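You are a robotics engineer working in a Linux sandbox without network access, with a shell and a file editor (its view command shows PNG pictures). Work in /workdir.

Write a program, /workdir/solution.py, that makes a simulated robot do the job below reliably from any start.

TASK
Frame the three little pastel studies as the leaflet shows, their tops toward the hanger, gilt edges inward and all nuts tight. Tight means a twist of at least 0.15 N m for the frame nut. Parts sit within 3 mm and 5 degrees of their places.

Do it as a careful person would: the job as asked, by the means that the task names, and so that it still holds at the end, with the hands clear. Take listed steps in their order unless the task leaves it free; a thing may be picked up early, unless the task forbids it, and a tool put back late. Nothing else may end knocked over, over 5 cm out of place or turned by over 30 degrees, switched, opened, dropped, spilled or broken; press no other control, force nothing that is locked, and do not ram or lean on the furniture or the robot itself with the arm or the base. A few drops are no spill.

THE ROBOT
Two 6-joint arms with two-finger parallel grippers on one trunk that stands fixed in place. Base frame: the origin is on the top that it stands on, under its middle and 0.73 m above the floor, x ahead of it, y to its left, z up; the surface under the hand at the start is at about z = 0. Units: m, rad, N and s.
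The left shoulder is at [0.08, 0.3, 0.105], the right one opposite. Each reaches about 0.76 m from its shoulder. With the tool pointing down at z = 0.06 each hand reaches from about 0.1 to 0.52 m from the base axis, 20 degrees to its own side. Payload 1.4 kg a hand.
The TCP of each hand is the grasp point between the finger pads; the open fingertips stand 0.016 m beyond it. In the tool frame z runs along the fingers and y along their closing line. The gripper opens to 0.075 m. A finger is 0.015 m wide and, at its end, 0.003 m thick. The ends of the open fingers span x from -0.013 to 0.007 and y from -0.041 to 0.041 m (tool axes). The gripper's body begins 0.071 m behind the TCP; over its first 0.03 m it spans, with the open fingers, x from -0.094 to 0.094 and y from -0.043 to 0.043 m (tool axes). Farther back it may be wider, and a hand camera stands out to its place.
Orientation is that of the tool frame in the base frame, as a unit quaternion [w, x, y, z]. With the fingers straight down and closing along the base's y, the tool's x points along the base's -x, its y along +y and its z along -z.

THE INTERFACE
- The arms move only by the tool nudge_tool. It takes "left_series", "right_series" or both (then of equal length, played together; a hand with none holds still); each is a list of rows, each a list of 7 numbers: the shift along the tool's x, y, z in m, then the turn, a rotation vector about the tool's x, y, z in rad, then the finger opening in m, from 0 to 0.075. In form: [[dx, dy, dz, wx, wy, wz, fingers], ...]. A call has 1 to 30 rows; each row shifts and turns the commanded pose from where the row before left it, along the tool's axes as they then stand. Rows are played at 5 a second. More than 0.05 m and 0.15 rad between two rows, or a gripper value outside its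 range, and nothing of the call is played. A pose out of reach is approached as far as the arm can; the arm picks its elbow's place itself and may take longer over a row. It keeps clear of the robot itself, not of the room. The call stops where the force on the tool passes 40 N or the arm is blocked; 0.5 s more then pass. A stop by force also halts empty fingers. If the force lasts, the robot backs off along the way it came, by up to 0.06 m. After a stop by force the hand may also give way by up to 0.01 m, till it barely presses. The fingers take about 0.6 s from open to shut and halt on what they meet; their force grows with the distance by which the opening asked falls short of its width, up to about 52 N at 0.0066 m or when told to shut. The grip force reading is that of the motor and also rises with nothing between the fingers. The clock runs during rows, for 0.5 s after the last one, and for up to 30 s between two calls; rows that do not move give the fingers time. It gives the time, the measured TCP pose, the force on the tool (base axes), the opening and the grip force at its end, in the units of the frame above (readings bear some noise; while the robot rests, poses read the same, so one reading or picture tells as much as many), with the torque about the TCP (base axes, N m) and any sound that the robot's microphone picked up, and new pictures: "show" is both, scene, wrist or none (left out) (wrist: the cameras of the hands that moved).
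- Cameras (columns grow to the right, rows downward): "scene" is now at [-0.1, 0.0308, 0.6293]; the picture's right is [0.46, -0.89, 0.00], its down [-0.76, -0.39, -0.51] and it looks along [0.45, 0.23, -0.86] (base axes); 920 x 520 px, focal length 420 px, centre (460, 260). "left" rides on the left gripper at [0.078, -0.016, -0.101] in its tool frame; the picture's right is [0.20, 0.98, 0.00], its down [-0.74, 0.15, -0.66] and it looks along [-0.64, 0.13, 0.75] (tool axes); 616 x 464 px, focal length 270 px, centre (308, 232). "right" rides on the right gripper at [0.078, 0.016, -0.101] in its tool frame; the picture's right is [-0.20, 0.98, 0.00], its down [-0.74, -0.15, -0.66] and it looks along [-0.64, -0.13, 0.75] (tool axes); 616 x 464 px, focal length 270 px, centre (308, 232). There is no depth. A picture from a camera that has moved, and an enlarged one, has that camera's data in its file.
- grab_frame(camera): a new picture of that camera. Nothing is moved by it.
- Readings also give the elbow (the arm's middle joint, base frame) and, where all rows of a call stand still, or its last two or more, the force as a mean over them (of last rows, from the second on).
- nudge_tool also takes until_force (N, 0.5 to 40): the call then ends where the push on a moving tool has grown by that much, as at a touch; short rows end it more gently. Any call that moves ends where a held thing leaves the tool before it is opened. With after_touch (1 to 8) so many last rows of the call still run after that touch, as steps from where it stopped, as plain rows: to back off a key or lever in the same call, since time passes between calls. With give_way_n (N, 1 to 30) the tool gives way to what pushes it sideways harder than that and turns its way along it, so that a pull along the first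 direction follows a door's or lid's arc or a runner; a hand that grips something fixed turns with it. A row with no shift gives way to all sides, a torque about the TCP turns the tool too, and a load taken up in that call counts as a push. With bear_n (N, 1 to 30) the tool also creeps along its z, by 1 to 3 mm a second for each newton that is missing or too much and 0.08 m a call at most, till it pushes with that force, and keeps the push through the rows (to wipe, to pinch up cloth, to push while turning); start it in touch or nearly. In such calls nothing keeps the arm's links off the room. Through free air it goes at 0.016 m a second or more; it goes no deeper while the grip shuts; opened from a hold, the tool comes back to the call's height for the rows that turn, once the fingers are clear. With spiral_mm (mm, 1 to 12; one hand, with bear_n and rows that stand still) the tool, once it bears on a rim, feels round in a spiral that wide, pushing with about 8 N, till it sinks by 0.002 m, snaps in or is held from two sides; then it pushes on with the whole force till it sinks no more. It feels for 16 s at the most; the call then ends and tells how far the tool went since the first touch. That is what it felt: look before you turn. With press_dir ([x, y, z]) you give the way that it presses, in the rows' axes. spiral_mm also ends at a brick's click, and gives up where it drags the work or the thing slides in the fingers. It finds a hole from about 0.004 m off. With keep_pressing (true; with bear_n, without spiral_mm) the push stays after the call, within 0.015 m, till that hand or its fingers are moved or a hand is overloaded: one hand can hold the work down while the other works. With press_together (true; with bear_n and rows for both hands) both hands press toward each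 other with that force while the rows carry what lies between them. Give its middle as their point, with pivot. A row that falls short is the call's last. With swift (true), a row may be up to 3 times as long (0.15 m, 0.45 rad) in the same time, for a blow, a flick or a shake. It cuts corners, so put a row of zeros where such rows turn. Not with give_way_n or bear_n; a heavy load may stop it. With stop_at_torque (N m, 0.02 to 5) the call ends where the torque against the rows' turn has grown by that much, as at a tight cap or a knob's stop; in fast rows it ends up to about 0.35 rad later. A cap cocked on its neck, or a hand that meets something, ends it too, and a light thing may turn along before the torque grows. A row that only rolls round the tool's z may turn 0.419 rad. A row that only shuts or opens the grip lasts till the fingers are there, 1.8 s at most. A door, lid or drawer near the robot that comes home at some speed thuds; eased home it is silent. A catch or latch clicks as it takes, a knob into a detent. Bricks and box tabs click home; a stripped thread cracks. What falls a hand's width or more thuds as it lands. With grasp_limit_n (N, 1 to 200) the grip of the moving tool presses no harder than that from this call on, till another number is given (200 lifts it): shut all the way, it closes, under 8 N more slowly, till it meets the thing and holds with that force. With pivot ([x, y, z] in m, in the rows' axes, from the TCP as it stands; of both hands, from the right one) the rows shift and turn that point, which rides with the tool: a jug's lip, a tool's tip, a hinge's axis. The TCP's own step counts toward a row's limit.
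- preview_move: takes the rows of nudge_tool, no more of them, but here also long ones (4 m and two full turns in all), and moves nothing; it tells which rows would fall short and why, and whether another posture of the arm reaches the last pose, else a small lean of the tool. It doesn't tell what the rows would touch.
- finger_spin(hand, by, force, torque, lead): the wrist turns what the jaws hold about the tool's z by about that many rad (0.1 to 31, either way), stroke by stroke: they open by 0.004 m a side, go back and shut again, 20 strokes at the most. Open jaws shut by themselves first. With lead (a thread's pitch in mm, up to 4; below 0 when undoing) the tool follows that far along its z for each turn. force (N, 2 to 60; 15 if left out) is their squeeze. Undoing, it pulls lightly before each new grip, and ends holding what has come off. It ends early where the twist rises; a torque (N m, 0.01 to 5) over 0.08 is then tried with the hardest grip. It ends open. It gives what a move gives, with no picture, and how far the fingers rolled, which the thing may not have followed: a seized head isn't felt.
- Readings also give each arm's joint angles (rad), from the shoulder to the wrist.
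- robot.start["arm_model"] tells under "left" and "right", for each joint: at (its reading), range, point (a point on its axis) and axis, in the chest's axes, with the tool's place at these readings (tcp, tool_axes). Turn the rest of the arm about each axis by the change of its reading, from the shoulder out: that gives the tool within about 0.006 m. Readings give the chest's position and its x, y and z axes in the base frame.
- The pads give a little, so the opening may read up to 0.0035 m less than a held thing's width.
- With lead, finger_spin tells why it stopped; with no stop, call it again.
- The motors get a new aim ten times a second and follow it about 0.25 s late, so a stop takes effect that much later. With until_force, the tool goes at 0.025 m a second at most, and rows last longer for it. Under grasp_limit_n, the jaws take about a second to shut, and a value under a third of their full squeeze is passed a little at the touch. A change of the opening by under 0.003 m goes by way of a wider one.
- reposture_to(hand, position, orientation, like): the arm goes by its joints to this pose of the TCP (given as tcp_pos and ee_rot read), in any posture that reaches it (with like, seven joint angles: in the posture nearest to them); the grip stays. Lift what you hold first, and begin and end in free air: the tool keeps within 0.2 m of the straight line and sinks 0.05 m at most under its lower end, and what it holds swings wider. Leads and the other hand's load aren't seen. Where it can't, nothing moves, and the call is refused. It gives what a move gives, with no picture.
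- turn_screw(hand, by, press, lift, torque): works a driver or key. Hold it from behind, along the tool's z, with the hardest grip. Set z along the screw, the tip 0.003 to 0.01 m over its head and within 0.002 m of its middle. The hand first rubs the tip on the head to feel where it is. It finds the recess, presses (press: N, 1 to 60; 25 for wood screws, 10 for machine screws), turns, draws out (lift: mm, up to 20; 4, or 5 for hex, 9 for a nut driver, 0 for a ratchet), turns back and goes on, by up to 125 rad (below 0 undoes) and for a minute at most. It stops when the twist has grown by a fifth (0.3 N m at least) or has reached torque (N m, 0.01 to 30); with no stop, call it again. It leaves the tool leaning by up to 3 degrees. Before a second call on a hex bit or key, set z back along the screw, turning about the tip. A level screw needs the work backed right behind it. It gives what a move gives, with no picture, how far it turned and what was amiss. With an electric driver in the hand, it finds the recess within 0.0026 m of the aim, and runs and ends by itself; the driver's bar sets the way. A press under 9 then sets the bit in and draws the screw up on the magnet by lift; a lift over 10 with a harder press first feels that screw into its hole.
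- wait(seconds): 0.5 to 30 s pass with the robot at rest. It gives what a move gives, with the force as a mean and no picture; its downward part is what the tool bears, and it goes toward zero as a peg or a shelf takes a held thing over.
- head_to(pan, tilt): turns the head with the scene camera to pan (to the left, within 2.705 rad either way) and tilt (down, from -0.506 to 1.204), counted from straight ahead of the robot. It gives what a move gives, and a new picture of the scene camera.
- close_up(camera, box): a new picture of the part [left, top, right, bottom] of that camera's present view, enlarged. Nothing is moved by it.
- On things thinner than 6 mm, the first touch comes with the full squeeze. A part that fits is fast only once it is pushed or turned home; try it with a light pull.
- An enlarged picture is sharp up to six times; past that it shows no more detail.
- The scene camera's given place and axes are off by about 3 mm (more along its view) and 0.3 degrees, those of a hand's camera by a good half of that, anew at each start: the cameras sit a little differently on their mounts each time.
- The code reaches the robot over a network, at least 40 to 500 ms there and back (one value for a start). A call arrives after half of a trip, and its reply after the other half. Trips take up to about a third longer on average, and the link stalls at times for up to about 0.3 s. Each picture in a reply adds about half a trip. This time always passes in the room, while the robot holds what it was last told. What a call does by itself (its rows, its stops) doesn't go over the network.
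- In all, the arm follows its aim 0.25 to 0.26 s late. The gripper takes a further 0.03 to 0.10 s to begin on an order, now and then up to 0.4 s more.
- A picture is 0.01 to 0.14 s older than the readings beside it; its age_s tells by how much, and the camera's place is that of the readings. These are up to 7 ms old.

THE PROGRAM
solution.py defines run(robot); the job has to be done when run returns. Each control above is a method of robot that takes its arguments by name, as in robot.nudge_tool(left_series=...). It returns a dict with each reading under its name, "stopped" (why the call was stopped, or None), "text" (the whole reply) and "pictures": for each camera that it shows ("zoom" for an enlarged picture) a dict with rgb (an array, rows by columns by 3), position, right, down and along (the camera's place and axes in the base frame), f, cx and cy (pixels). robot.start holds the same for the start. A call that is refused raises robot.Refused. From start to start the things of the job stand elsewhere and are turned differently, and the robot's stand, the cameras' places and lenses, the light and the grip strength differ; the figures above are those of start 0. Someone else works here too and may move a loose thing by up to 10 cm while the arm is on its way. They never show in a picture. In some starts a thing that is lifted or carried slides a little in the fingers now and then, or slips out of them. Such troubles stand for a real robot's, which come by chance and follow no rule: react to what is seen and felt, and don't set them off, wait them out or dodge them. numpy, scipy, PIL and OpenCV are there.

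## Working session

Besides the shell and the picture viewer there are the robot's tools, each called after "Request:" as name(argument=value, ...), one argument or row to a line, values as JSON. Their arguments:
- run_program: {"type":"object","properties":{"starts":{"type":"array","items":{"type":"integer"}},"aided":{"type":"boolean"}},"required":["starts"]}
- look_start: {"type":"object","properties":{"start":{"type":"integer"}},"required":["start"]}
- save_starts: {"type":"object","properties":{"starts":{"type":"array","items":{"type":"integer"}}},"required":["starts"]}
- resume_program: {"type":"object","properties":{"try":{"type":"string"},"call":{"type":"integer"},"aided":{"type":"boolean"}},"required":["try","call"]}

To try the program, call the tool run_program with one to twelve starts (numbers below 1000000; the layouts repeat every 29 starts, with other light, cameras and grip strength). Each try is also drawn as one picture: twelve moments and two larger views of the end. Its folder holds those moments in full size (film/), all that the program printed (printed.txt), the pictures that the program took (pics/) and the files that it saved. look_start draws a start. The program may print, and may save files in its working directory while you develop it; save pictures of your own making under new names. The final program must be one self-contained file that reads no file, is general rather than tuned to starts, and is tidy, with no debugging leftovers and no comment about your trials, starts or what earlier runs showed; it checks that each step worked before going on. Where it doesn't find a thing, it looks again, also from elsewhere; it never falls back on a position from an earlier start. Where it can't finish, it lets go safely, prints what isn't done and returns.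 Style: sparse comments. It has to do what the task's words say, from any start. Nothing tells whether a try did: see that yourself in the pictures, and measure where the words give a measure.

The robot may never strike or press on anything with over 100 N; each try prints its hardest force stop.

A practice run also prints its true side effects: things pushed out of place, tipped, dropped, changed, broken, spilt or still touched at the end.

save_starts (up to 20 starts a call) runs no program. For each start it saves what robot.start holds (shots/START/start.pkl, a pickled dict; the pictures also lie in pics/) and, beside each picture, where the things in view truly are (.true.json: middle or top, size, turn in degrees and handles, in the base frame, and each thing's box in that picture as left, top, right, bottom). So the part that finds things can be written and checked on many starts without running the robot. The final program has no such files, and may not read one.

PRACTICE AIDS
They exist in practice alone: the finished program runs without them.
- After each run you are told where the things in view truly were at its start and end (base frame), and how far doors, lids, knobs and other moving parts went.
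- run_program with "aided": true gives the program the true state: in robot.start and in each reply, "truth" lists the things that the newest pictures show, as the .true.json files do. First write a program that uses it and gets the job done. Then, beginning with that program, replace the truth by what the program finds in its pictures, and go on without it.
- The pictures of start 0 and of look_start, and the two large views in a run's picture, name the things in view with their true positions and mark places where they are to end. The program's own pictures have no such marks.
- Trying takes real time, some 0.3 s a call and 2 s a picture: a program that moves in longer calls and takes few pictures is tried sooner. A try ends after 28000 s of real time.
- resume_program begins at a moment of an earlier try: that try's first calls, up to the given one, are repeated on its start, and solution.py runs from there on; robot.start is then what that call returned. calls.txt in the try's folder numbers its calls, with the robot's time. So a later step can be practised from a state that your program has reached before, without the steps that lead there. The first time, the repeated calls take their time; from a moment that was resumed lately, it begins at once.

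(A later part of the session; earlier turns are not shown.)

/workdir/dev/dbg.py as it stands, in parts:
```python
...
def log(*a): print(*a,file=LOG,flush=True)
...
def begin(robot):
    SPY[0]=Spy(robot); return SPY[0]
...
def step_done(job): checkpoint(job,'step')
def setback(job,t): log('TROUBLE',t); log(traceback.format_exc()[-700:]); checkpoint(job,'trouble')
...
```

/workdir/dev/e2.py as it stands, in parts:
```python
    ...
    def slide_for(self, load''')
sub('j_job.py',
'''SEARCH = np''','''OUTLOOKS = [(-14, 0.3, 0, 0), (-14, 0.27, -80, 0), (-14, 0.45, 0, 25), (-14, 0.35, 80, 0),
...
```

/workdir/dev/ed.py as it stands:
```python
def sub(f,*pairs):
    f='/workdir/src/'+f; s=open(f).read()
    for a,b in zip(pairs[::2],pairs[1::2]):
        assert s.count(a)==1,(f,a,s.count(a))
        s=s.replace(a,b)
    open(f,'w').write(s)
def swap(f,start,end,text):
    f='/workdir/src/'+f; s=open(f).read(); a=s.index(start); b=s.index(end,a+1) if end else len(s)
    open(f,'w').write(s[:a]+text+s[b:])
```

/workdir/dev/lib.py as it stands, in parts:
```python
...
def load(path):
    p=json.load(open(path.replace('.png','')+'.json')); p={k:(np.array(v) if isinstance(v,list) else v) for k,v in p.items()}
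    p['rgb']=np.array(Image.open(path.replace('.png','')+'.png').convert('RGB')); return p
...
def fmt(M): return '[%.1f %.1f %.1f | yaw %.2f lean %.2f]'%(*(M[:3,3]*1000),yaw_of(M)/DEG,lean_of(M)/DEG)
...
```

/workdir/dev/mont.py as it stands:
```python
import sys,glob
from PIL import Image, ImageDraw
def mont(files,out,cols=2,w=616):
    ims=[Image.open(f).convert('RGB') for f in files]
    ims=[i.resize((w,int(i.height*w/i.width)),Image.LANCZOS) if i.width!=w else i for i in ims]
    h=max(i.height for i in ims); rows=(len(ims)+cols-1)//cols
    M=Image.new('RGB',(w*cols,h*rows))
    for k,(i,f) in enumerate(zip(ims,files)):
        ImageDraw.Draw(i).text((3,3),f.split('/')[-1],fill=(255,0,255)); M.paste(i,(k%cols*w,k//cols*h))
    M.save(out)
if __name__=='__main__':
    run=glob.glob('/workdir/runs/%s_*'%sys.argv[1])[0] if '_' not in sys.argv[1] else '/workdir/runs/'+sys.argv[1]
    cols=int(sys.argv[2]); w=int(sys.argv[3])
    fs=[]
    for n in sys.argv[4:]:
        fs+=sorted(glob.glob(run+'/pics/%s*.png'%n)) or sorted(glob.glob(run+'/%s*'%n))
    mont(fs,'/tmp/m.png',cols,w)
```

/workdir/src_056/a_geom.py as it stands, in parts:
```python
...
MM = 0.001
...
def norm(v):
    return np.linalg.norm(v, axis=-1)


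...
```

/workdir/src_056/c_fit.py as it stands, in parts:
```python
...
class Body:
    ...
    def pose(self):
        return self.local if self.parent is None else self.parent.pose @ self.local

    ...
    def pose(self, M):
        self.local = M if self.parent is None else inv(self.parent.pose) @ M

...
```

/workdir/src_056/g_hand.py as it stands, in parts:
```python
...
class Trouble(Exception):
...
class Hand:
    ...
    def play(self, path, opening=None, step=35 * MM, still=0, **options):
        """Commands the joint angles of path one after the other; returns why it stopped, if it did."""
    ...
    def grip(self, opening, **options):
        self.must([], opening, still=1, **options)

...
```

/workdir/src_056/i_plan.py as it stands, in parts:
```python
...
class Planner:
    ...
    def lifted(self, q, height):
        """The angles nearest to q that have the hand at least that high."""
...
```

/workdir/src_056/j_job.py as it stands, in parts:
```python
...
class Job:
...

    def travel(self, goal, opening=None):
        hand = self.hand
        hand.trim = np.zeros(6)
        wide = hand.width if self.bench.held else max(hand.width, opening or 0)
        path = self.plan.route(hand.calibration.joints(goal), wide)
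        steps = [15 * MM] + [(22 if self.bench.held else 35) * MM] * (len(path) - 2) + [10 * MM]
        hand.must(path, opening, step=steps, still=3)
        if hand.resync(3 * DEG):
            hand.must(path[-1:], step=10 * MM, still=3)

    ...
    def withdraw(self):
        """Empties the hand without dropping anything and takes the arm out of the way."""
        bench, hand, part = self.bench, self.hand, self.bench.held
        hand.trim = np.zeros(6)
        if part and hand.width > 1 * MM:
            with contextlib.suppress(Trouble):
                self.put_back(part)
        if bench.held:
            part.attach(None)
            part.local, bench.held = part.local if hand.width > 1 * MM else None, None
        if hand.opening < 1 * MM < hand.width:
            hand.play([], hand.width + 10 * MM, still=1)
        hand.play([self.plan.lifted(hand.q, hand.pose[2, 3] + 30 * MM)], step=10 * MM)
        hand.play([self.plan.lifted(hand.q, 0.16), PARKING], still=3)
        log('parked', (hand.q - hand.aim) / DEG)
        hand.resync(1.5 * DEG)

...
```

View /tmp/m.png

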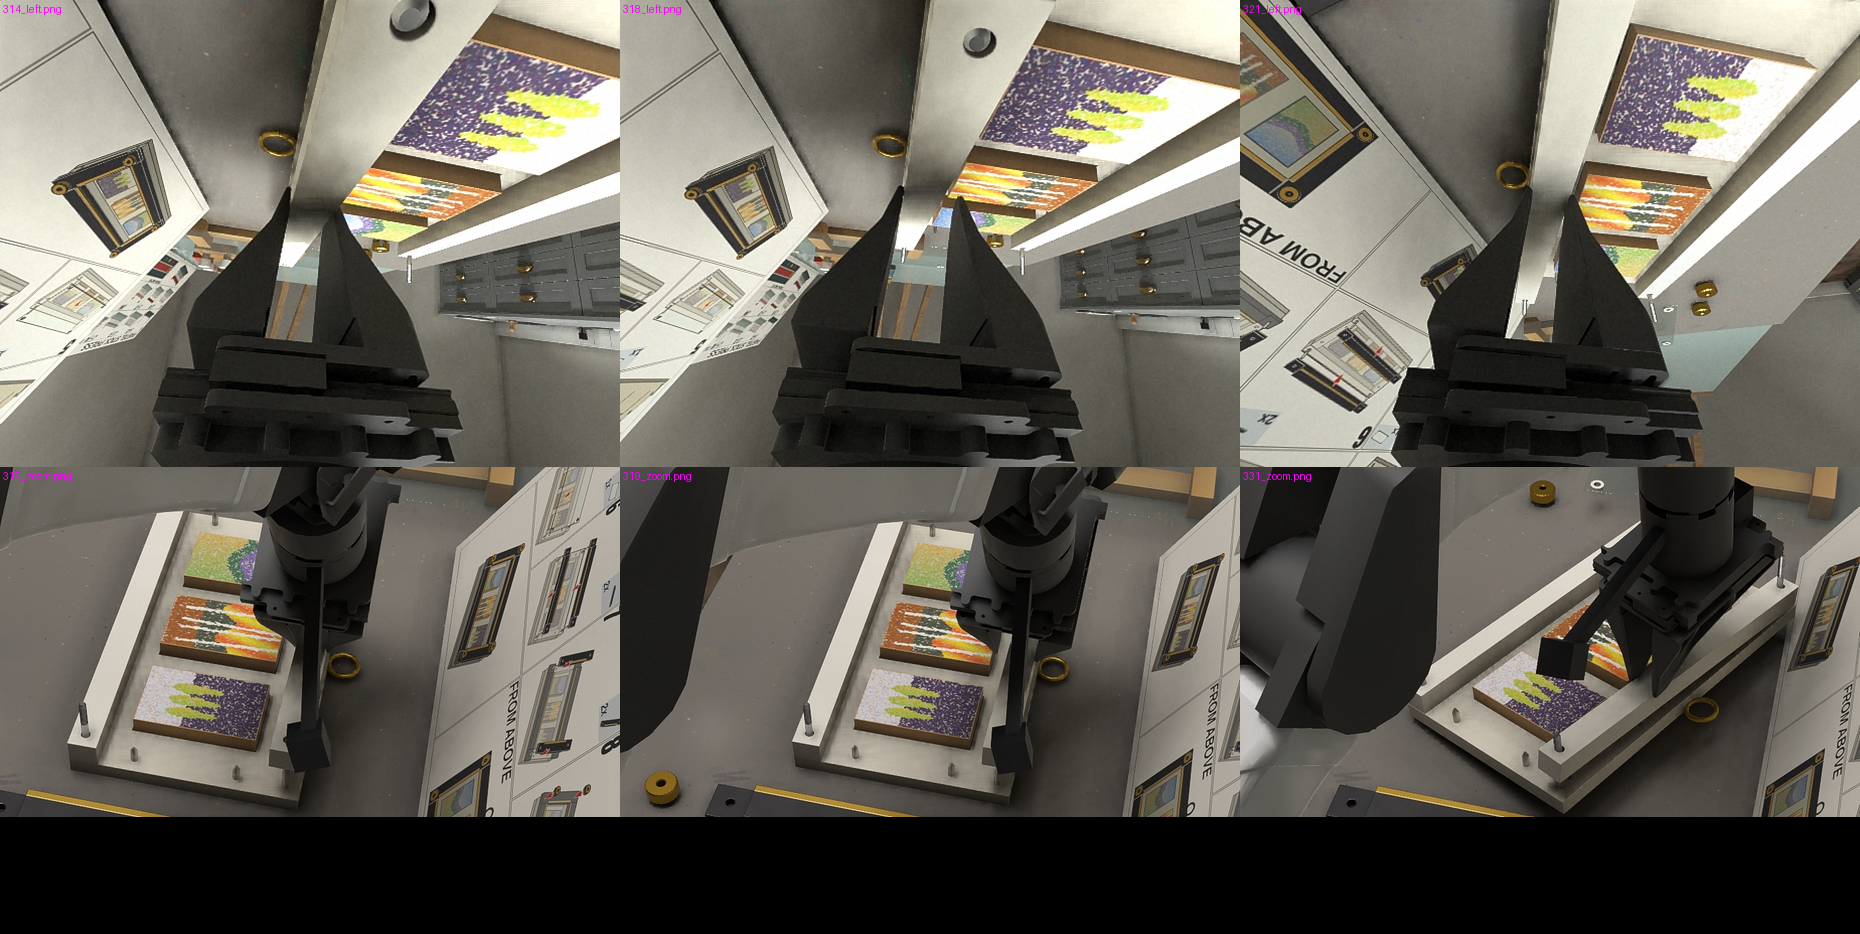

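View /workdir/runs/056_start122/film.png

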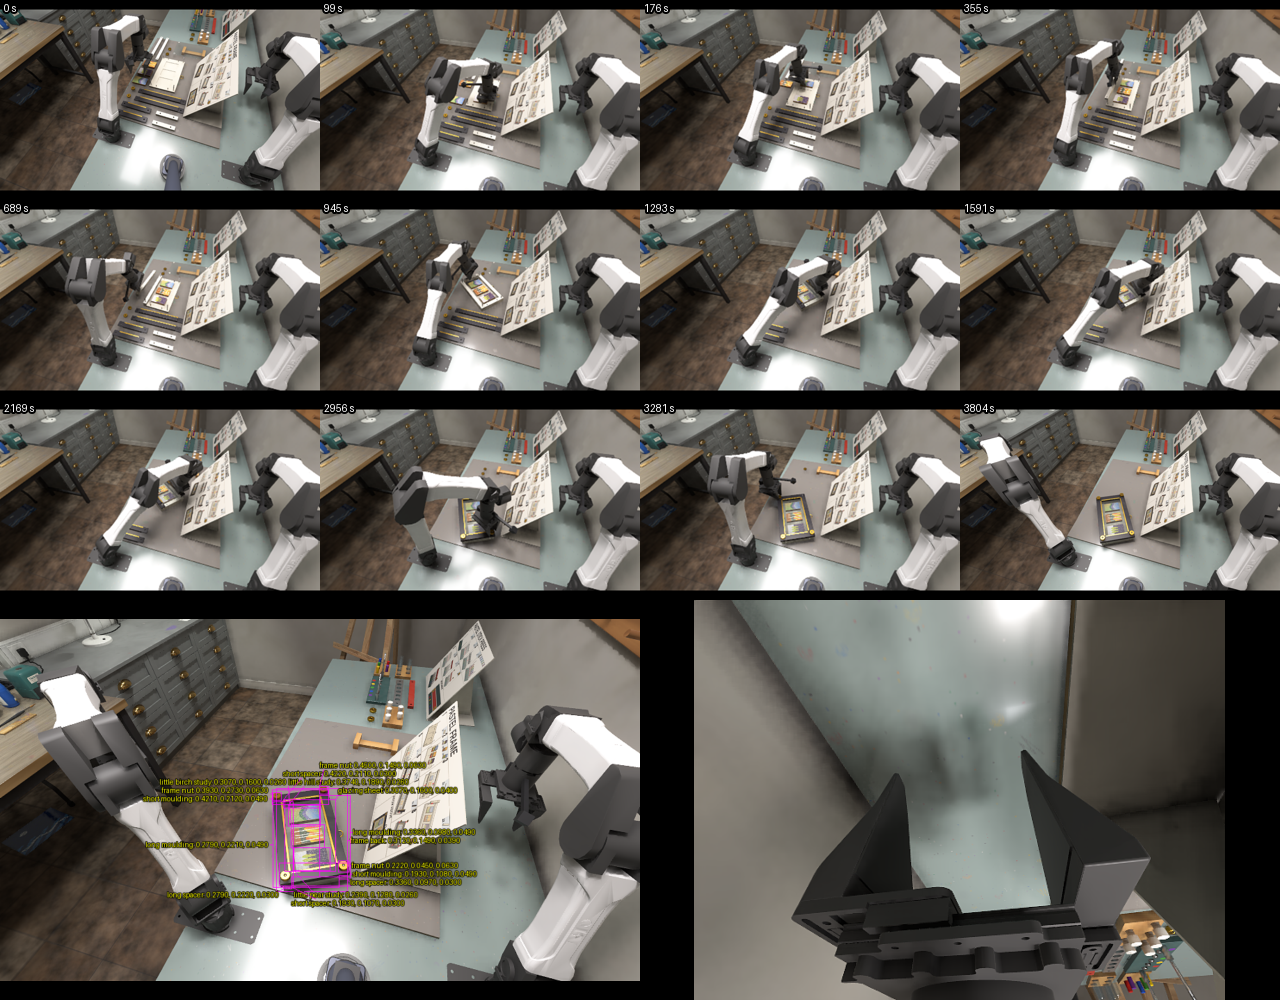

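```bash
cd /workdir; cat > dev/regroups.py <<'EOF'
import sys,glob,os
for run in sys.argv[1:]:
    fs=sorted((int(os.path.basename(f).split('_')[0]),os.path.basename(f).split('_')[1][:-4]) for f in glob.glob('/workdir/runs/%s/pics/*.png'%run))
    out=[fs[k][0] for k in range(len(fs)-2) if all(fs[k+j][1]=='zoom' and fs[k+j][0]==fs[k][0]+j for j in range(3)) and not (fs[k-1][1]=='zoom' and fs[k-1][0]==fs[k][0]-1)]
    print(run,len(fs),out)
EOF
python3 dev/regroups.py 056_start116 056_start117 056_start118 056_start122 056_start127 056_start132
```

```text
056_start116 562 [3, 405, 1009, 1240, 1264, 1294, 1417, 1457, 1473, 1480, 1484, 1488, 1516]
056_start117 429 [3, 206, 423, 945, 1174, 1201]
056_start118 503 [3, 770, 1091, 1096, 1383, 1406, 1411]
056_start122 712 [3, 66, 921, 1118, 1302, 1913, 1953, 2099, 2104, 2123]
056_start127 639 [3, 1030, 1417, 1440, 1715, 1738, 1743, 1762]
056_start132 511 [3, 96, 1083, 1107, 1364, 1369, 1388, 1406]
```

```bash
cd /workdir; ls runs/056_start122/pics | grep png | awk -F_ '$1>730 && $1<925' | sort -n | tr '\n' ' '
```

```text
731_left.png 732_zoom.png 737_left.png 738_zoom.png 743_left.png 744_zoom.png 750_left.png 751_zoom.png 755_left.png 756_zoom.png 763_left.png 764_zoom.png 771_left.png 772_zoom.png 778_left.png 779_zoom.png 782_left.png 783_zoom.png 790_left.png 791_zoom.png 798_left.png 799_zoom.png 806_left.png 807_zoom.png 813_left.png 814_zoom.png 820_left.png 821_zoom.png 824_left.png 825_zoom.png 833_left.png 834_zoom.png 840_left.png 841_zoom.png 848_left.png 849_zoom.png 856_left.png 857_zoom.png 863_left.png 864_zoom.png 872_left.png 873_zoom.png 880_left.png 881_zoom.png 884_left.png 885_zoom.png 893_left.png 894_zoom.png 898_left.png 899_zoom.png 904_left.png 905_zoom.png 911_left.png 921_zoom.png 922_zoom.png 923_zoom.png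 
```

```bash
cd /workdir; python3 dev/mont.py 056_start122 2 920 782_ 783_ 813_ 814_
```

```text
(no output)
```

View /tmp/m.png

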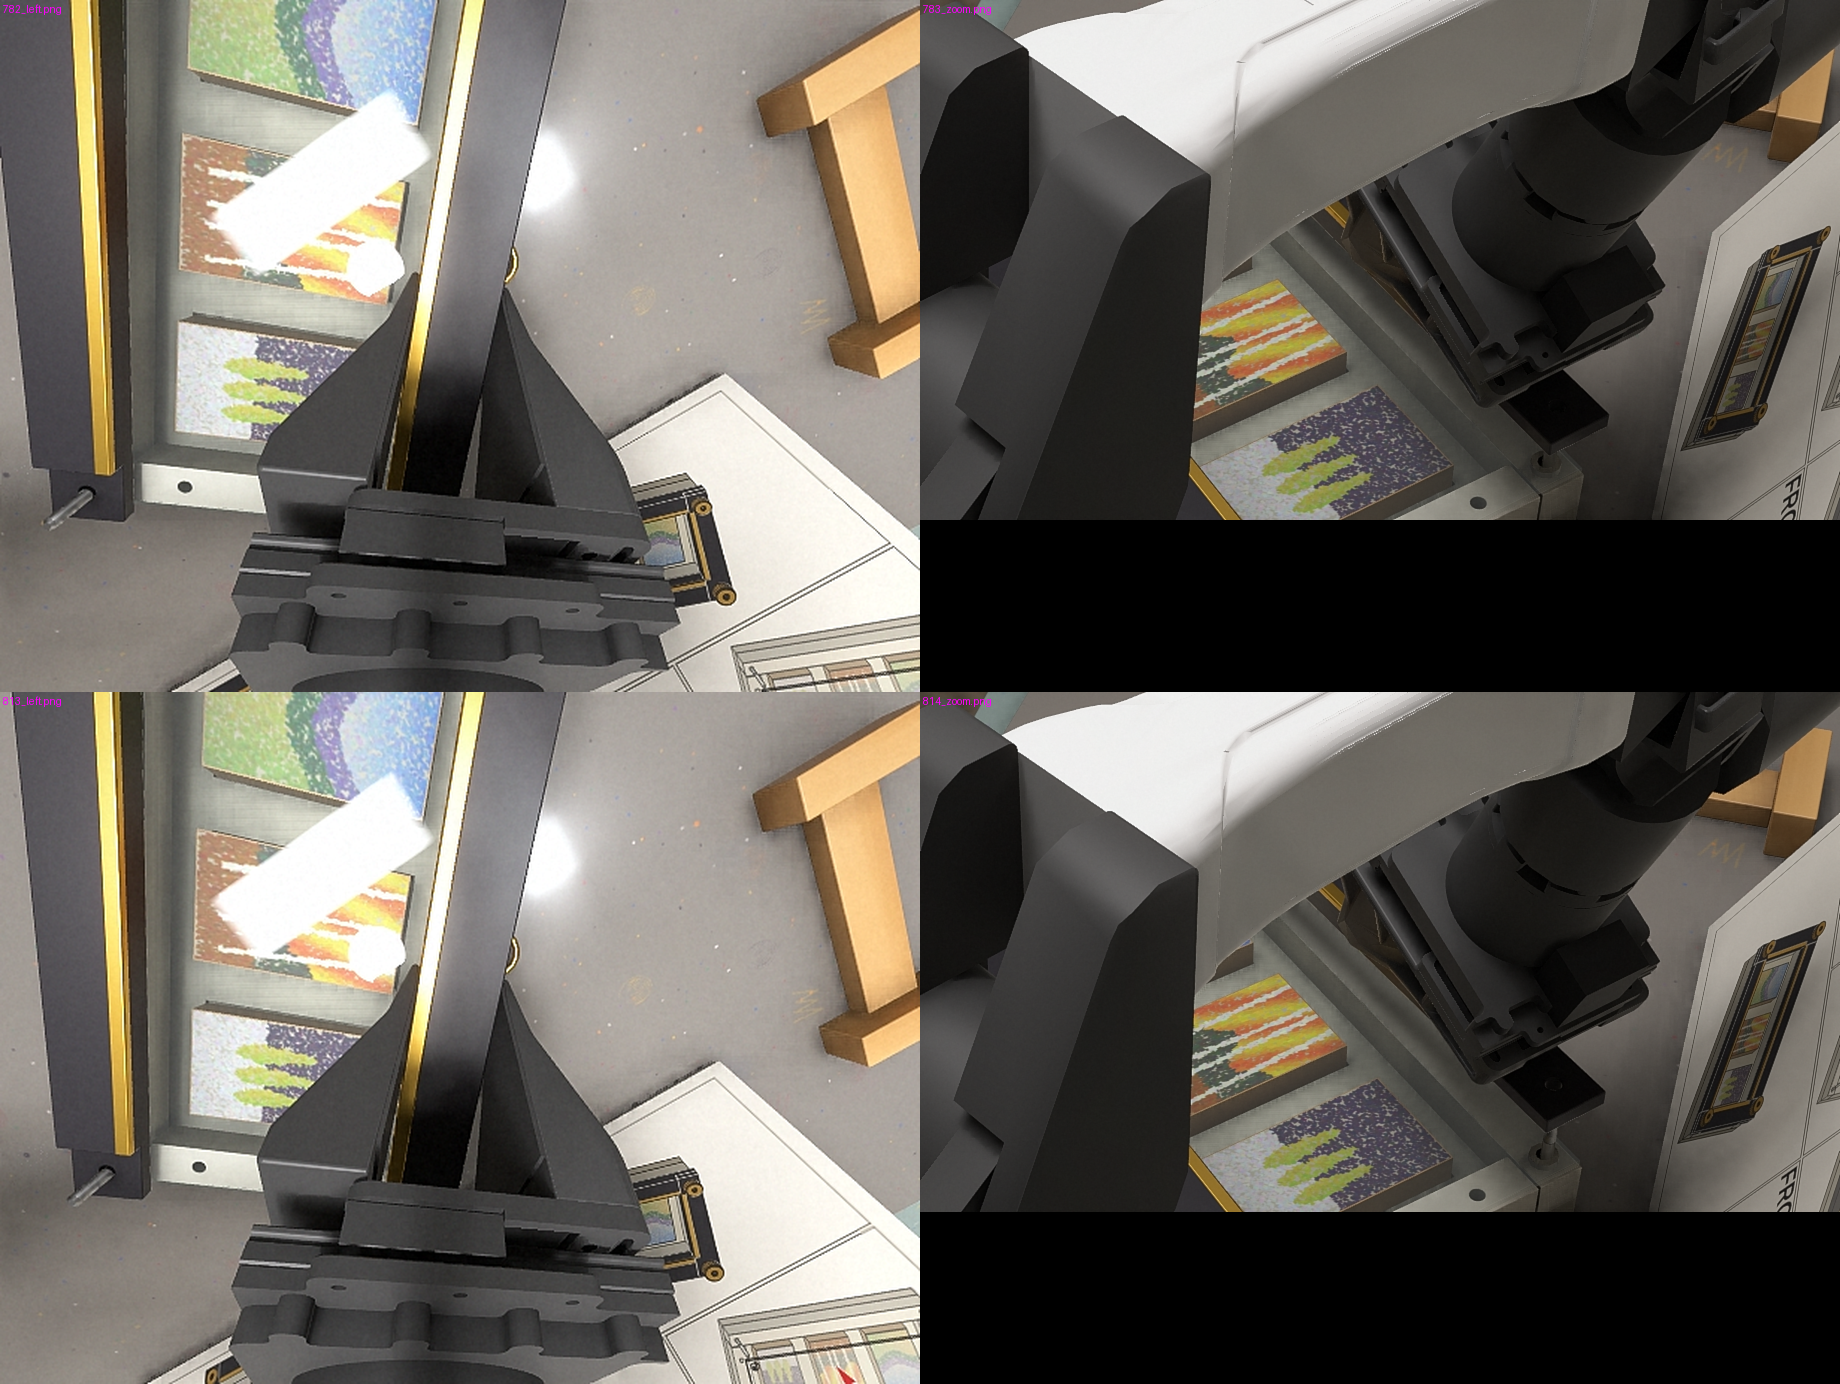

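```bash
cd /workdir; for r in "127 940 1030" "118 690 770" "116 1330 1520"; do set -- $r; ls runs/056_start$1/pics | grep png | awk -F_ -v a=$2 -v b=$3 '$1>a && $1<b' | sort -n | sed 's/.png//' | tr '\n' ' '; echo; echo; done
```

```text
941_left 942_zoom 946_left 947_zoom 954_left 955_zoom 962_left 963_zoom 968_left 969_zoom 972_left 973_zoom 977_left 978_zoom 981_left 982_zoom 987_left 988_zoom 995_left 996_zoom 1002_left 1003_zoom 1009_left 1010_zoom 1012_left 1013_zoom 1018_left 

691_zoom 697_left 698_zoom 701_left 702_zoom 707_left 708_zoom 711_left 712_zoom 717_left 718_zoom 727_left 728_zoom 734_left 735_zoom 739_left 740_zoom 747_left 748_zoom 753_left 754_zoom 760_left 

1332_left 1333_zoom 1337_left 1338_zoom 1342_left 1343_zoom 1346_left 1347_zoom 1351_left 1352_zoom 1357_left 1358_zoom 1362_left 1363_zoom 1367_left 1368_zoom 1375_left 1376_zoom 1380_left 1381_zoom 1385_left 1386_zoom 1392_left 1393_zoom 1398_left 1399_zoom 1402_left 1403_zoom 1407_left 1417_zoom 1418_zoom 1419_zoom 1420_zoom 1421_zoom 1422_zoom 1424_left 1425_zoom 1430_left 1431_zoom 1434_left 1435_zoom 1438_left 1439_zoom 1442_left 1443_zoom 1446_left 1457_zoom 1458_zoom 1459_zoom 1460_zoom 1461_zoom 1462_zoom 1464_left 1465_zoom 1473_zoom 1474_zoom 1475_zoom 1476_zoom 1477_zoom 1478_zoom 1479_scene 1480_zoom 1481_zoom 1482_zoom 1483_scene 1484_zoom 1485_zoom 1486_zoom 1487_scene 1488_zoom 1489_zoom 1490_zoom 1492_left 1495_left 1496_zoom 1501_left 1502_zoom 1506_left 1516_zoom 1517_zoom 1518_zoom 1519_zoom 
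```

```bash
cd /workdir; python3 - <<'EOF'
import sys; sys.path.insert(0,'dev')
from mont import mont
P='runs/056_start%d/pics/%s.png'
mont([P%a for a in [(127,'1002_left'),(127,'1003_zoom'),(118,'734_left'),(118,'735_zoom'),(116,'1392_left'),(116,'1393_zoom'),(116,'1442_left'),(116,'1443_zoom')]],'/tmp/m.png',2,760)
EOF
```

```text
(no output)
```

View /tmp/m.png

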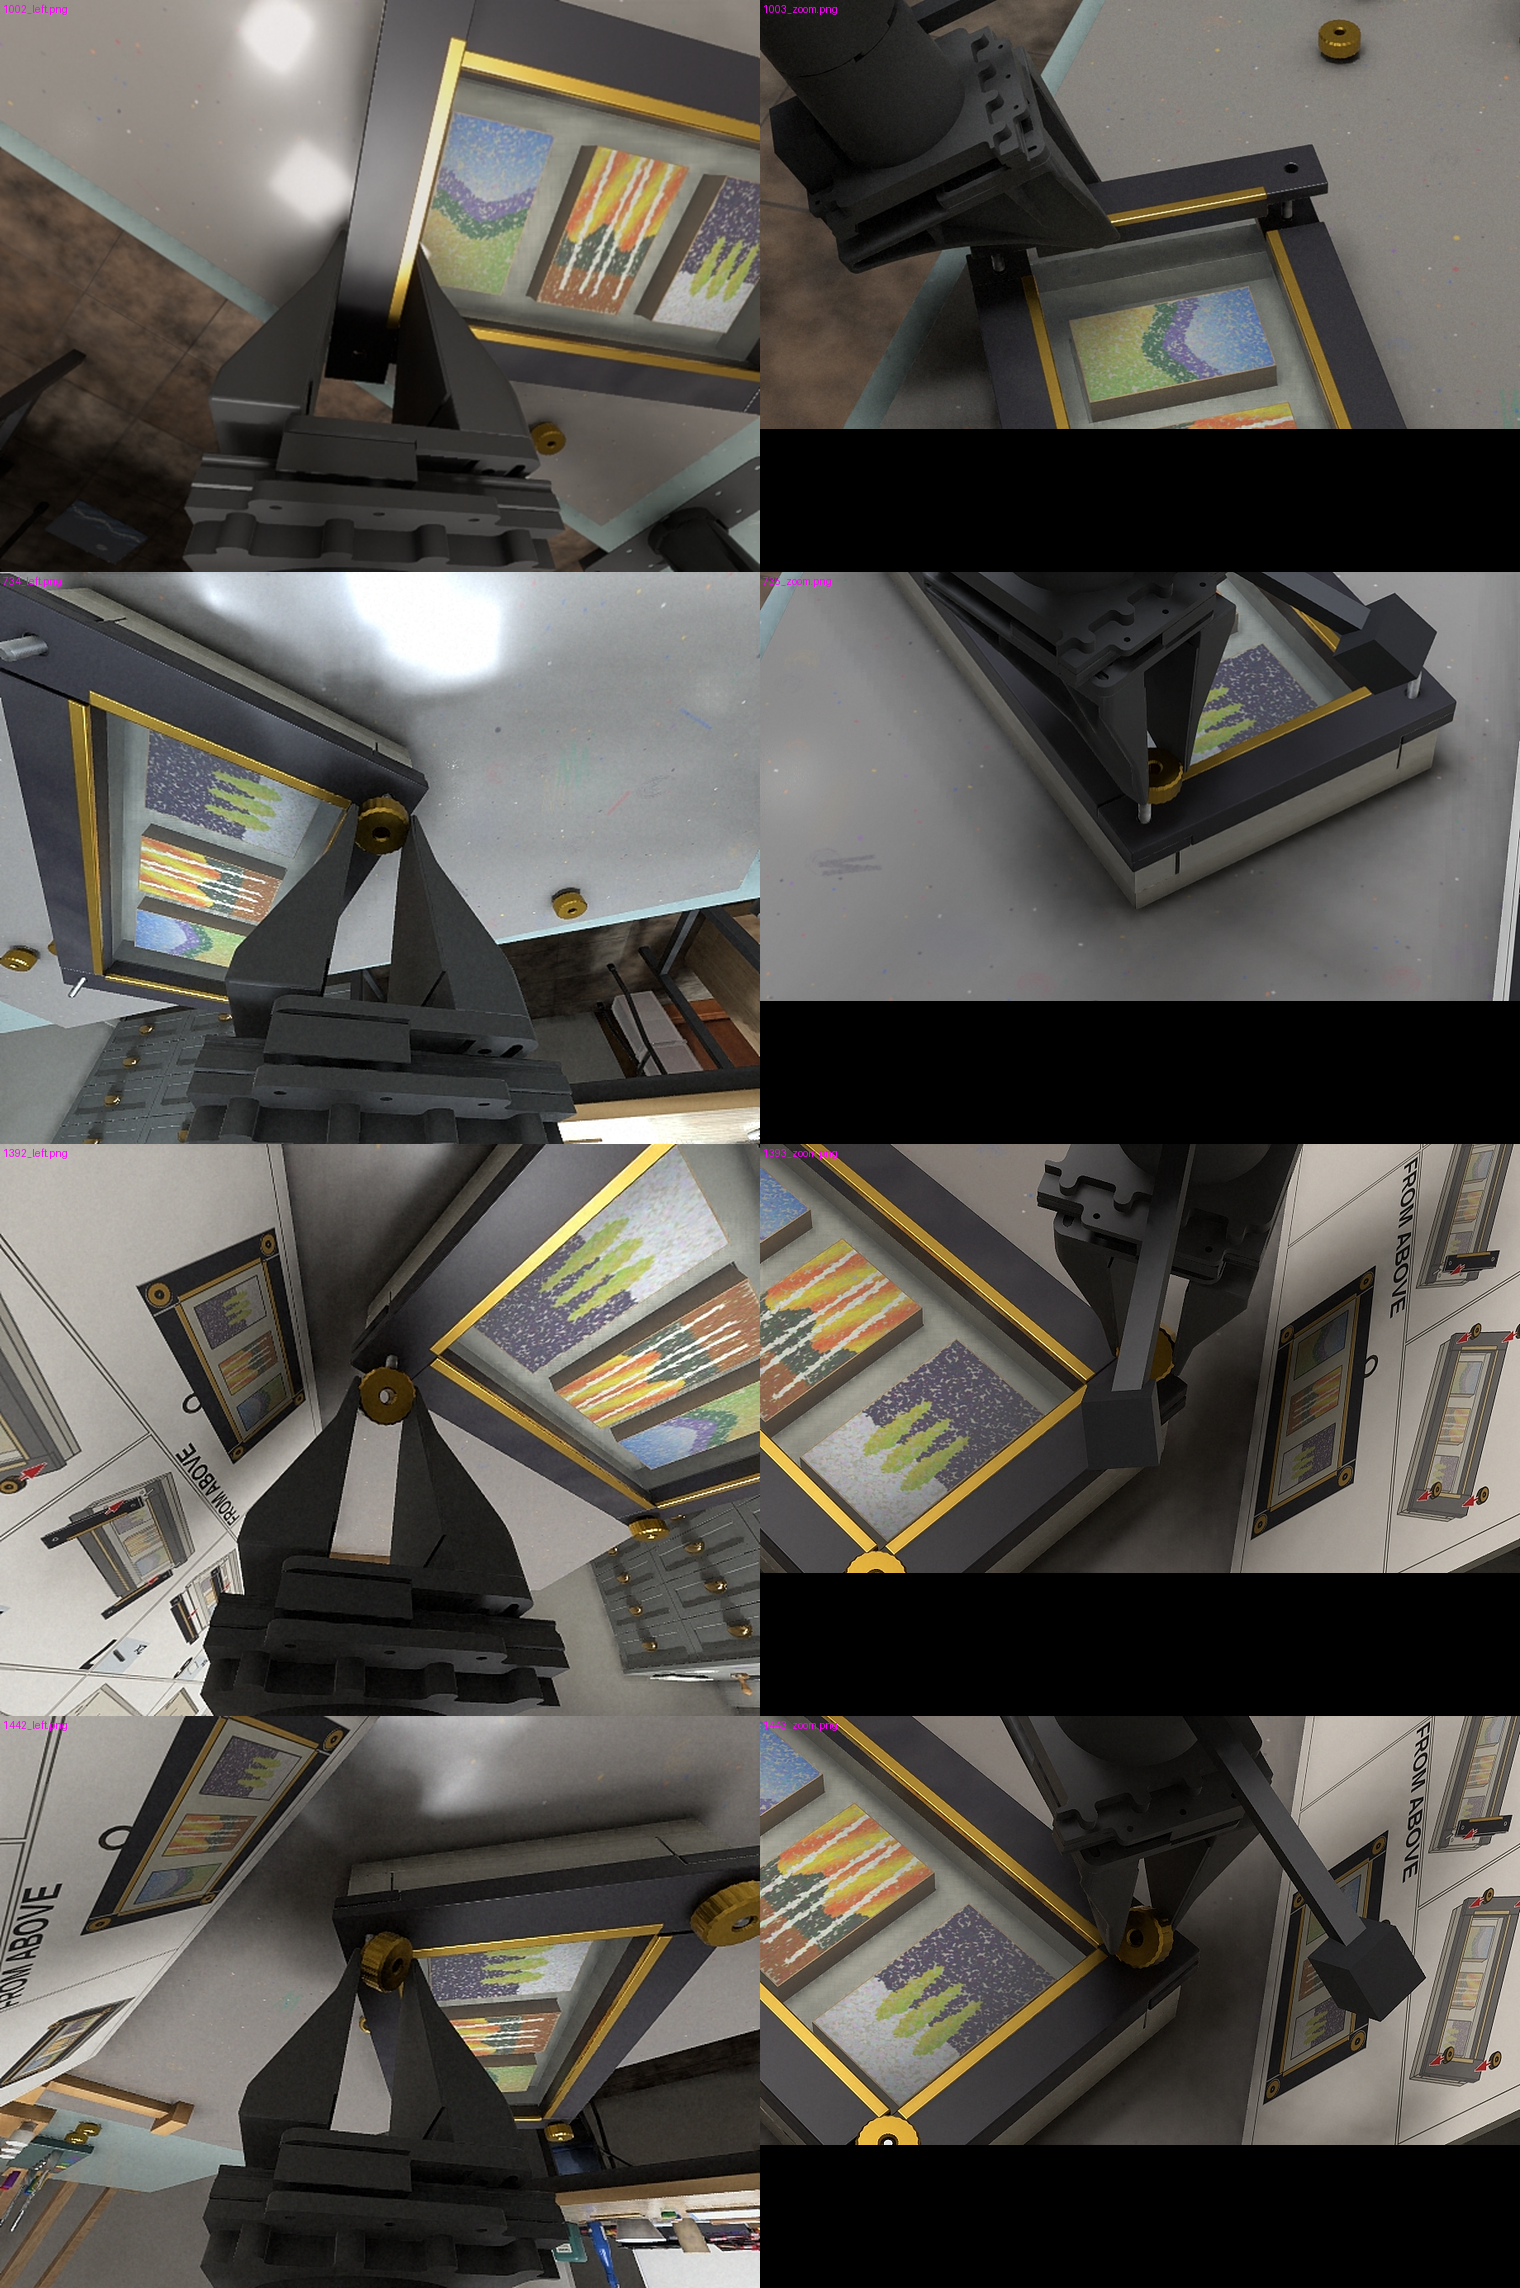

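```bash
cd /workdir/dev; python3 - <<'EOF'
from ed import *
sub('j_job.py',"""    def travel(self, goal, opening=None):
        hand = self.hand
        hand.trim = np.zeros(6)
""","""    def rise(self):
        hand = self.hand
        hand.play([self.plan.lifted(hand.q, min(hand.pose[2, 3] + 30 * MM, 0.16))], step=10 * MM, still=1)

    def narrow(self, opening):
        \"\"\"Shuts the empty fingers that far, once they are clear of whatever they may still stand round.\"\"\"
        self.rise()
        self.hand.grip(opening)
        if self.hand.width > opening + 2 * MM:
            raise Trouble('the fingers have caught on something')

    def travel(self, goal, opening=None):
        hand = self.hand
        hand.trim = np.zeros(6)
        if opening is not None and opening < hand.width - 2 * MM:
            self.narrow(opening)
""","""        if hand.opening < 1 * MM < hand.width:
""","""        if hand.width > hand.opening + 1 * MM:
""","""        hand.play([self.plan.lifted(hand.q, hand.pose[2, 3] + 30 * MM)], step=10 * MM)
""","""        self.rise()
""")
EOF
cd /workdir; for s in 120 122 127; do python3 -c "
import json;print(json.load(open('runs/056_start$s/pics/000_scene.json'))['position'])"; done
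cat > solution.py <<'EOF'
import sys; sys.path.insert(0,'/workdir/dev')
from dbg import *
import lib, dbg
class Stop(BaseException): pass
def run(robot):
    p=json.load(open('/workdir/runs/056_start120/pics/000_scene.json'))['position']
    is120=norm(np.array(p)-robot.start['pictures']['scene']['position'])<2e-4
    narrow=Job.narrow
    Job.narrow=lambda self,o: (log('NARROW',o,self.hand.width,fmt(self.hand.pose)),narrow(self,o),log('NARROWED',self.hand.width,fmt(self.hand.pose))) if o==0 else None
    def done(job):
        dbg.step_done(job)
        n=sum(s.done for s in job.slots)
        if n>=(5 if is120 else 12): raise Stop
    def back(job,t):
        dbg.setback(job,t)
        if 'go on' in str(t): raise Stop
    lib.step_done,lib.setback=done,back
    try: lib.run(begin(robot))
    except Stop: print('stopped for study')
EOF
grep -n "import" dev/lib.py | head
```

```text
[-0.0949, 0.0212, 0.6305]
[-0.0916, 0.0201, 0.6336]
[-0.0955, 0.0295, 0.6332]
1:import glob, json, pickle, time
4:from PIL import Image
```

Request:
run_program(
  starts=[127,120,122],
  aided=false,
)

```text
start 127: the program ran to its end; ended at 1124 s after 828 calls; force stops 0; side effects: none; picture: runs/057_start127/film.png
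truly, at the start (base frame, m): frame back middle [0.521, 0.134, 0.039], turned -179.0 degrees; little hill study middle [0.407, 0.286, 0.017], turned -179.0 degrees; little birch study middle [0.563, 0.288, 0.017], turned -179.0 degrees; little pear study middle [0.485, 0.287, 0.017], turned -179.0 degrees; long spacer middle [0.75, 0.306, 0.018], turned -179.0 degrees; short spacer middle [0.23, 0.062, 0.018], turned -89.0 degrees; long moulding middle [0.341, 0.128, 0.016], turned -89.0 degrees; short moulding middle [0.228, 0.232, 0.016], turned -89.0 degrees; long spacer middle [0.75, 0.258, 0.018], turned -179.0 degrees; short spacer middle [0.175, 0.062, 0.018], turned -89.0 degrees; long moulding middle [0.285, 0.128, 0.016], turned -89.0 degrees; short moulding middle [0.173, 0.232, 0.016], turned -89.0 degrees; glazing sheet middle [0.772, 0.033, 0.036], turned -89.0 degrees; frame nut middle [0.766, 0.208, 0.016], turned -179.0 degrees; frame nut middle [0.706, 0.207, 0.016], turned -179.0 degrees; frame nut middle [0.34, 0.303, 0.016], turned -179.0 degrees
truly, at the end (base frame, m): frame back middle [0.405, 0.179, 0.039], turned -152.0 degrees; little hill study middle [0.464, 0.224, 0.026], turned -152.0 degrees; little birch study middle [0.399, 0.189, 0.026], turned -152.0 degrees; little pear study middle [0.334, 0.154, 0.026], turned -151.0 degrees; long spacer middle [0.367, 0.249, 0.03], turned -151.0 degrees; short spacer middle [0.51, 0.249, 0.03], turned -62.0 degrees; long moulding middle [0.366, 0.249, 0.049], turned -151.0 degrees; short moulding middle [0.29, 0.129, 0.049], turned -61.0 degrees; long spacer middle [0.432, 0.129, 0.03], turned -152.0 degrees; short spacer middle [0.29, 0.129, 0.03], turned 119.0 degrees; long moulding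 middle [0.432, 0.129, 0.049], turned 29.0 degrees; short moulding middle [0.509, 0.249, 0.049], turned 118.0 degrees; glazing sheet middle [0.4, 0.19, 0.041], turned -151.0 degrees; frame nut middle [0.766, 0.208, 0.016], turned -179.0 degrees; frame nut middle [0.706, 0.207, 0.016], turned -179.0 degrees; frame nut middle [0.34, 0.304, 0.016], turned -179.0 degrees
Setback: no free way
stopped for study

start 120: the program ran to its end; ended at 452 s after 301 calls; force stops 0; side effects: none; picture: runs/057_start120/film.png
truly, at the start (base frame, m): frame back middle [0.512, 0.147, 0.039], turned -179.0 degrees; little hill study middle [0.396, 0.298, 0.017], turned -179.0 degrees; little birch study middle [0.552, 0.301, 0.017], turned -179.0 degrees; little pear study middle [0.474, 0.3, 0.017], turned -179.0 degrees; long spacer middle [0.739, 0.321, 0.018], turned -179.0 degrees; short spacer middle [0.221, 0.073, 0.018], turned -89.0 degrees; long moulding middle [0.332, 0.14, 0.016], turned -89.0 degrees; short moulding middle [0.218, 0.243, 0.016], turned -89.0 degrees; long spacer middle [0.74, 0.273, 0.018], turned -179.0 degrees; short spacer middle [0.166, 0.072, 0.018], turned -89.0 degrees; long moulding middle [0.276, 0.139, 0.016], turned -89.0 degrees; short moulding middle [0.163, 0.242, 0.016], turned -89.0 degrees; glazing sheet middle [0.764, 0.048, 0.036], turned -89.0 degrees; frame nut middle [0.755, 0.223, 0.016], turned -179.0 degrees; frame nut middle [0.695, 0.222, 0.016], turned -179.0 degrees; frame nut middle [0.329, 0.315, 0.016], turned -179.0 degrees
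truly, at the end (base frame, m): frame back middle [0.513, 0.149, 0.039], turned -180.0 degrees; little hill study middle [0.586, 0.16, 0.026], turned -180.0 degrees; little birch study middle [0.512, 0.16, 0.026], turned -180.0 degrees; little pear study middle [0.438, 0.16, 0.026], turned -180.0 degrees; long spacer middle [0.512, 0.228, 0.03], turned -180.0 degrees; short spacer middle [0.221, 0.073, 0.018], turned -89.0 degrees; long moulding middle [0.332, 0.14, 0.016], turned -89.0 degrees; short moulding middle [0.218, 0.243, 0.016], turned -89.0 degrees; long spacer middle [0.512, 0.093, 0.03], turned -180.0 degrees; short spacer middle [0.166, 0.072, 0.018], turned -89.0 degrees; long moulding middle [0.276, 0.139, 0.016], turned -89.0 degrees; short moulding middle [0.163, 0.242, 0.016], turned -89.0 degrees; glazing sheet middle [0.764, 0.048, 0.036], turned -89.0 degrees; frame nut middle [0.756, 0.223, 0.016], turned -179.0 degrees; frame nut middle [0.696, 0.222, 0.016], turned -179.0 degrees; drawing board middle [0.513, 0.083, 0.005], turned -179.0 degrees
Setback: the hill is not where it was
stopped for study

start 122: the program ran to its end; ended at 1225 s after 621 calls; force stops 0; side effects: none; picture: runs/057_start122/film.png
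truly, at the start (base frame, m): frame back middle [0.519, 0.138, 0.039], turned 178.0 degrees; little hill study middle [0.412, 0.295, 0.017], turned 178.0 degrees; little birch study middle [0.568, 0.289, 0.017], turned 178.0 degrees; little pear study middle [0.49, 0.292, 0.017], turned 178.0 degrees; long spacer middle [0.755, 0.298, 0.018], turned 178.0 degrees; short spacer middle [0.224, 0.08, 0.018], turned -92.0 degrees; long moulding middle [0.339, 0.141, 0.016], turned -92.0 degrees; short moulding middle [0.231, 0.25, 0.016], turned -92.0 degrees; long spacer middle [0.753, 0.25, 0.018], turned 178.0 degrees; short spacer middle [0.169, 0.082, 0.018], turned -92.0 degrees; long moulding middle [0.283, 0.143, 0.016], turned -92.0 degrees; short moulding middle [0.176, 0.252, 0.016], turned -92.0 degrees; glazing sheet middle [0.765, 0.025, 0.036], turned -92.0 degrees; frame nut middle [0.766, 0.2, 0.016], turned 178.0 degrees; frame nut middle [0.706, 0.202, 0.016], turned 178.0 degrees; frame nut middle [0.345, 0.316, 0.016], turned 178.0 degrees
truly, at the end (base frame, m): frame back middle [0.532, 0.175, 0.039], turned -135.0 degrees; little hill study middle [0.577, 0.234, 0.026], turned -135.0 degrees; little birch study middle [0.524, 0.183, 0.026], turned -136.0 degrees; little pear study middle [0.471, 0.132, 0.026], turned -135.0 degrees; long spacer middle [0.476, 0.232, 0.03], turned -135.0 degrees; short spacer middle [0.613, 0.271, 0.03], turned -45.0 degrees; long moulding middle [0.475, 0.232, 0.049], turned -135.0 degrees; short moulding middle [0.435, 0.096, 0.049], turned -45.0 degrees; long spacer middle [0.572, 0.135, 0.03], turned -135.0 degrees; short spacer middle [0.435, 0.096, 0.03], turned -46.0 degrees; long moulding middle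 [0.572, 0.135, 0.049], turned 45.0 degrees; short moulding middle [0.612, 0.271, 0.049], turned 135.0 degrees; glazing sheet middle [0.524, 0.184, 0.041], turned -135.0 degrees; frame nut middle [0.766, 0.2, 0.016], turned 178.0 degrees; frame nut middle [0.706, 0.202, 0.016], turned 178.0 degrees; frame nut middle [0.345, 0.316, 0.016], turned 178.0 degrees
Setback: the birch is not where it was
stopped for study
```

```bash
cd /workdir; uptime; ps aux --sort=-%cpu | head -5 | cut -c1-160; free -m | head -2; for s in 120 122 127; do echo == $s; grep -h "NARROW\|TROUBLE" runs/057_start$s/log.txt | cut -c1-170; grep CHECKPOINT runs/057_start$s/log.txt | tail -1; done; grep -B12 -A8 "TROUBLE no free" runs/057_start127/log.txt | cut -c1-220
```

```text
 08:32:47 up  3:18,  0 users,  load average: 0.75, 0.39, 0.32
USER       PID %CPU %MEM    VSZ   RSS TTY      STAT START   TIME COMMAND
root         1  1.2  0.3  65404 13184 ?        S<Ll 05:14   2:28 /process_api --firecracker-init --addr 0.0.0.0:2024 --max-ws-buffer-size 32768 --block-local-co
root       441  1.1  0.0      0     0 ?        I    05:14   2:18 [kdamond.0]
root      3746  0.1  0.0      0     0 ?        I    08:22   0:01 [kworker/0:1-virtio_vsock]
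               total        used        free      shared  buff/cache   available
Mem:            3984         383        3190          13         674        3600
== 120
TROUBLE the hill is not where it was
NARROW 0 0.027 [481.5 101.3 87.8 | yaw 5.42 lean 148.30]
NARROWED 0.0 [481.9 101.6 114.8 | yaw 5.04 lean 148.24]
CHECKPOINT 301 step t=0 pics 118 cpu 109 wall 823
== 122
TROUBLE the birch is not where it was
NARROW 0 0.0355 [563.5 119.5 100.9 | yaw -144.49 lean 153.25]
NARROWED 0.0 [565.1 120.2 136.5 | yaw -149.21 lean 152.46]
NARROW 0 0.0351 [452.5 205.5 102.9 | yaw -146.54 lean 163.93]
NARROWED 0.0 [453.7 206.3 135.0 | yaw -152.04 lean 163.23]
CHECKPOINT 621 step t=0 pics 242 cpu 197 wall 2218
== 127
TROUBLE no free way
NARROW 0 0.0355 [544.3 87.9 89.4 | yaw -136.18 lean 149.72]
NARROWED 0.0 [541.8 88.8 120.3 | yaw -137.11 lean 149.69]
NARROW 0 0.0351 [425.2 83.6 86.0 | yaw -49.83 lean 170.43]
NARROWED 0.0 [425.0 83.2 116.1 | yaw -45.37 lean 170.06]
CHECKPOINT 828 step t=0 pics 341 cpu 349 wall 2460
      guess [9.8, 10.2, 1.1, 1.5] 0.61 110
 fit#598 refit reach 6 ggla:0.46/111
      glazing moved [-0.2 -0.3 -1.6 | -0.18 0.40 -0.06] sd [0.5 0.2 0.5 | 0.15 0.15 0.09] [522.7 160.5 48.4 | yaw 41.86 lean 0.43]
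      guess [10.2, 10.5, 8.4, 8.7] 0.46 111
SEATED? glazing [[0.8, 0.5, 0.8], [0.9, 0.5, 0.7], [0.8, 0.4, 0.4], [0.9, 0.4, 0.3]] 0.87 111
  truth []
CHECKPOINT 598 step t=0 pics 249 cpu 287 wall 1521
 fit#599 strays reach 4 bbac:0.97/132 lspa:0.95/84 lspa:0.96/86 lmou:0.97/225 lmou:0.98/215 smou:0.89/138 smou:0.90/134 sspa:0.98/58 sspa:1.00/48 hhil:0.87/54 bbir:0.90/57 ppea:1.00/60 ggla:0.77/57 nnut:0.97/18 nnut:0.92
 fit#599 refit reach 16 nnut:0.82/12
      nut moved [-0.3 -0.5 -0.0 | -0.00 0.00 0.00] sd [0.9 0.7 0.0 | 0.00 0.00 2.50] [707.0 211.9 9.0 | yaw -0.05 lean 0.00]
polish nut 0.81/0.12 -> 0.82/0.12 [-0.3 -0.5 -0.0 | -0.00 0.00 0.00]
PLAN place long moulding 1.8494586625495693 [29.3 0.0 20.2 | yaw 0.00 lean 165.00] [0.0 68.0 33.0 | yaw 180.00 lean 0.00]
TROUBLE no free way
ce(slot, part, grip, place)
           ~~~~~~~~~~^^^^^^^^^^^^^^^^^^^^^^^^^
  File "/workdir/src/j_job.py", line 385, in place
    self.take(part, grip)
    ~~~~~~~~~^^^^^^^^^^^^
  File "/workdir/src/j_job.py", line 96, in take
    self.reach_for(part, grip, load)
    ~~~~~~~~~~~~~~^^^^^^^^^^^^^^^^^^
```

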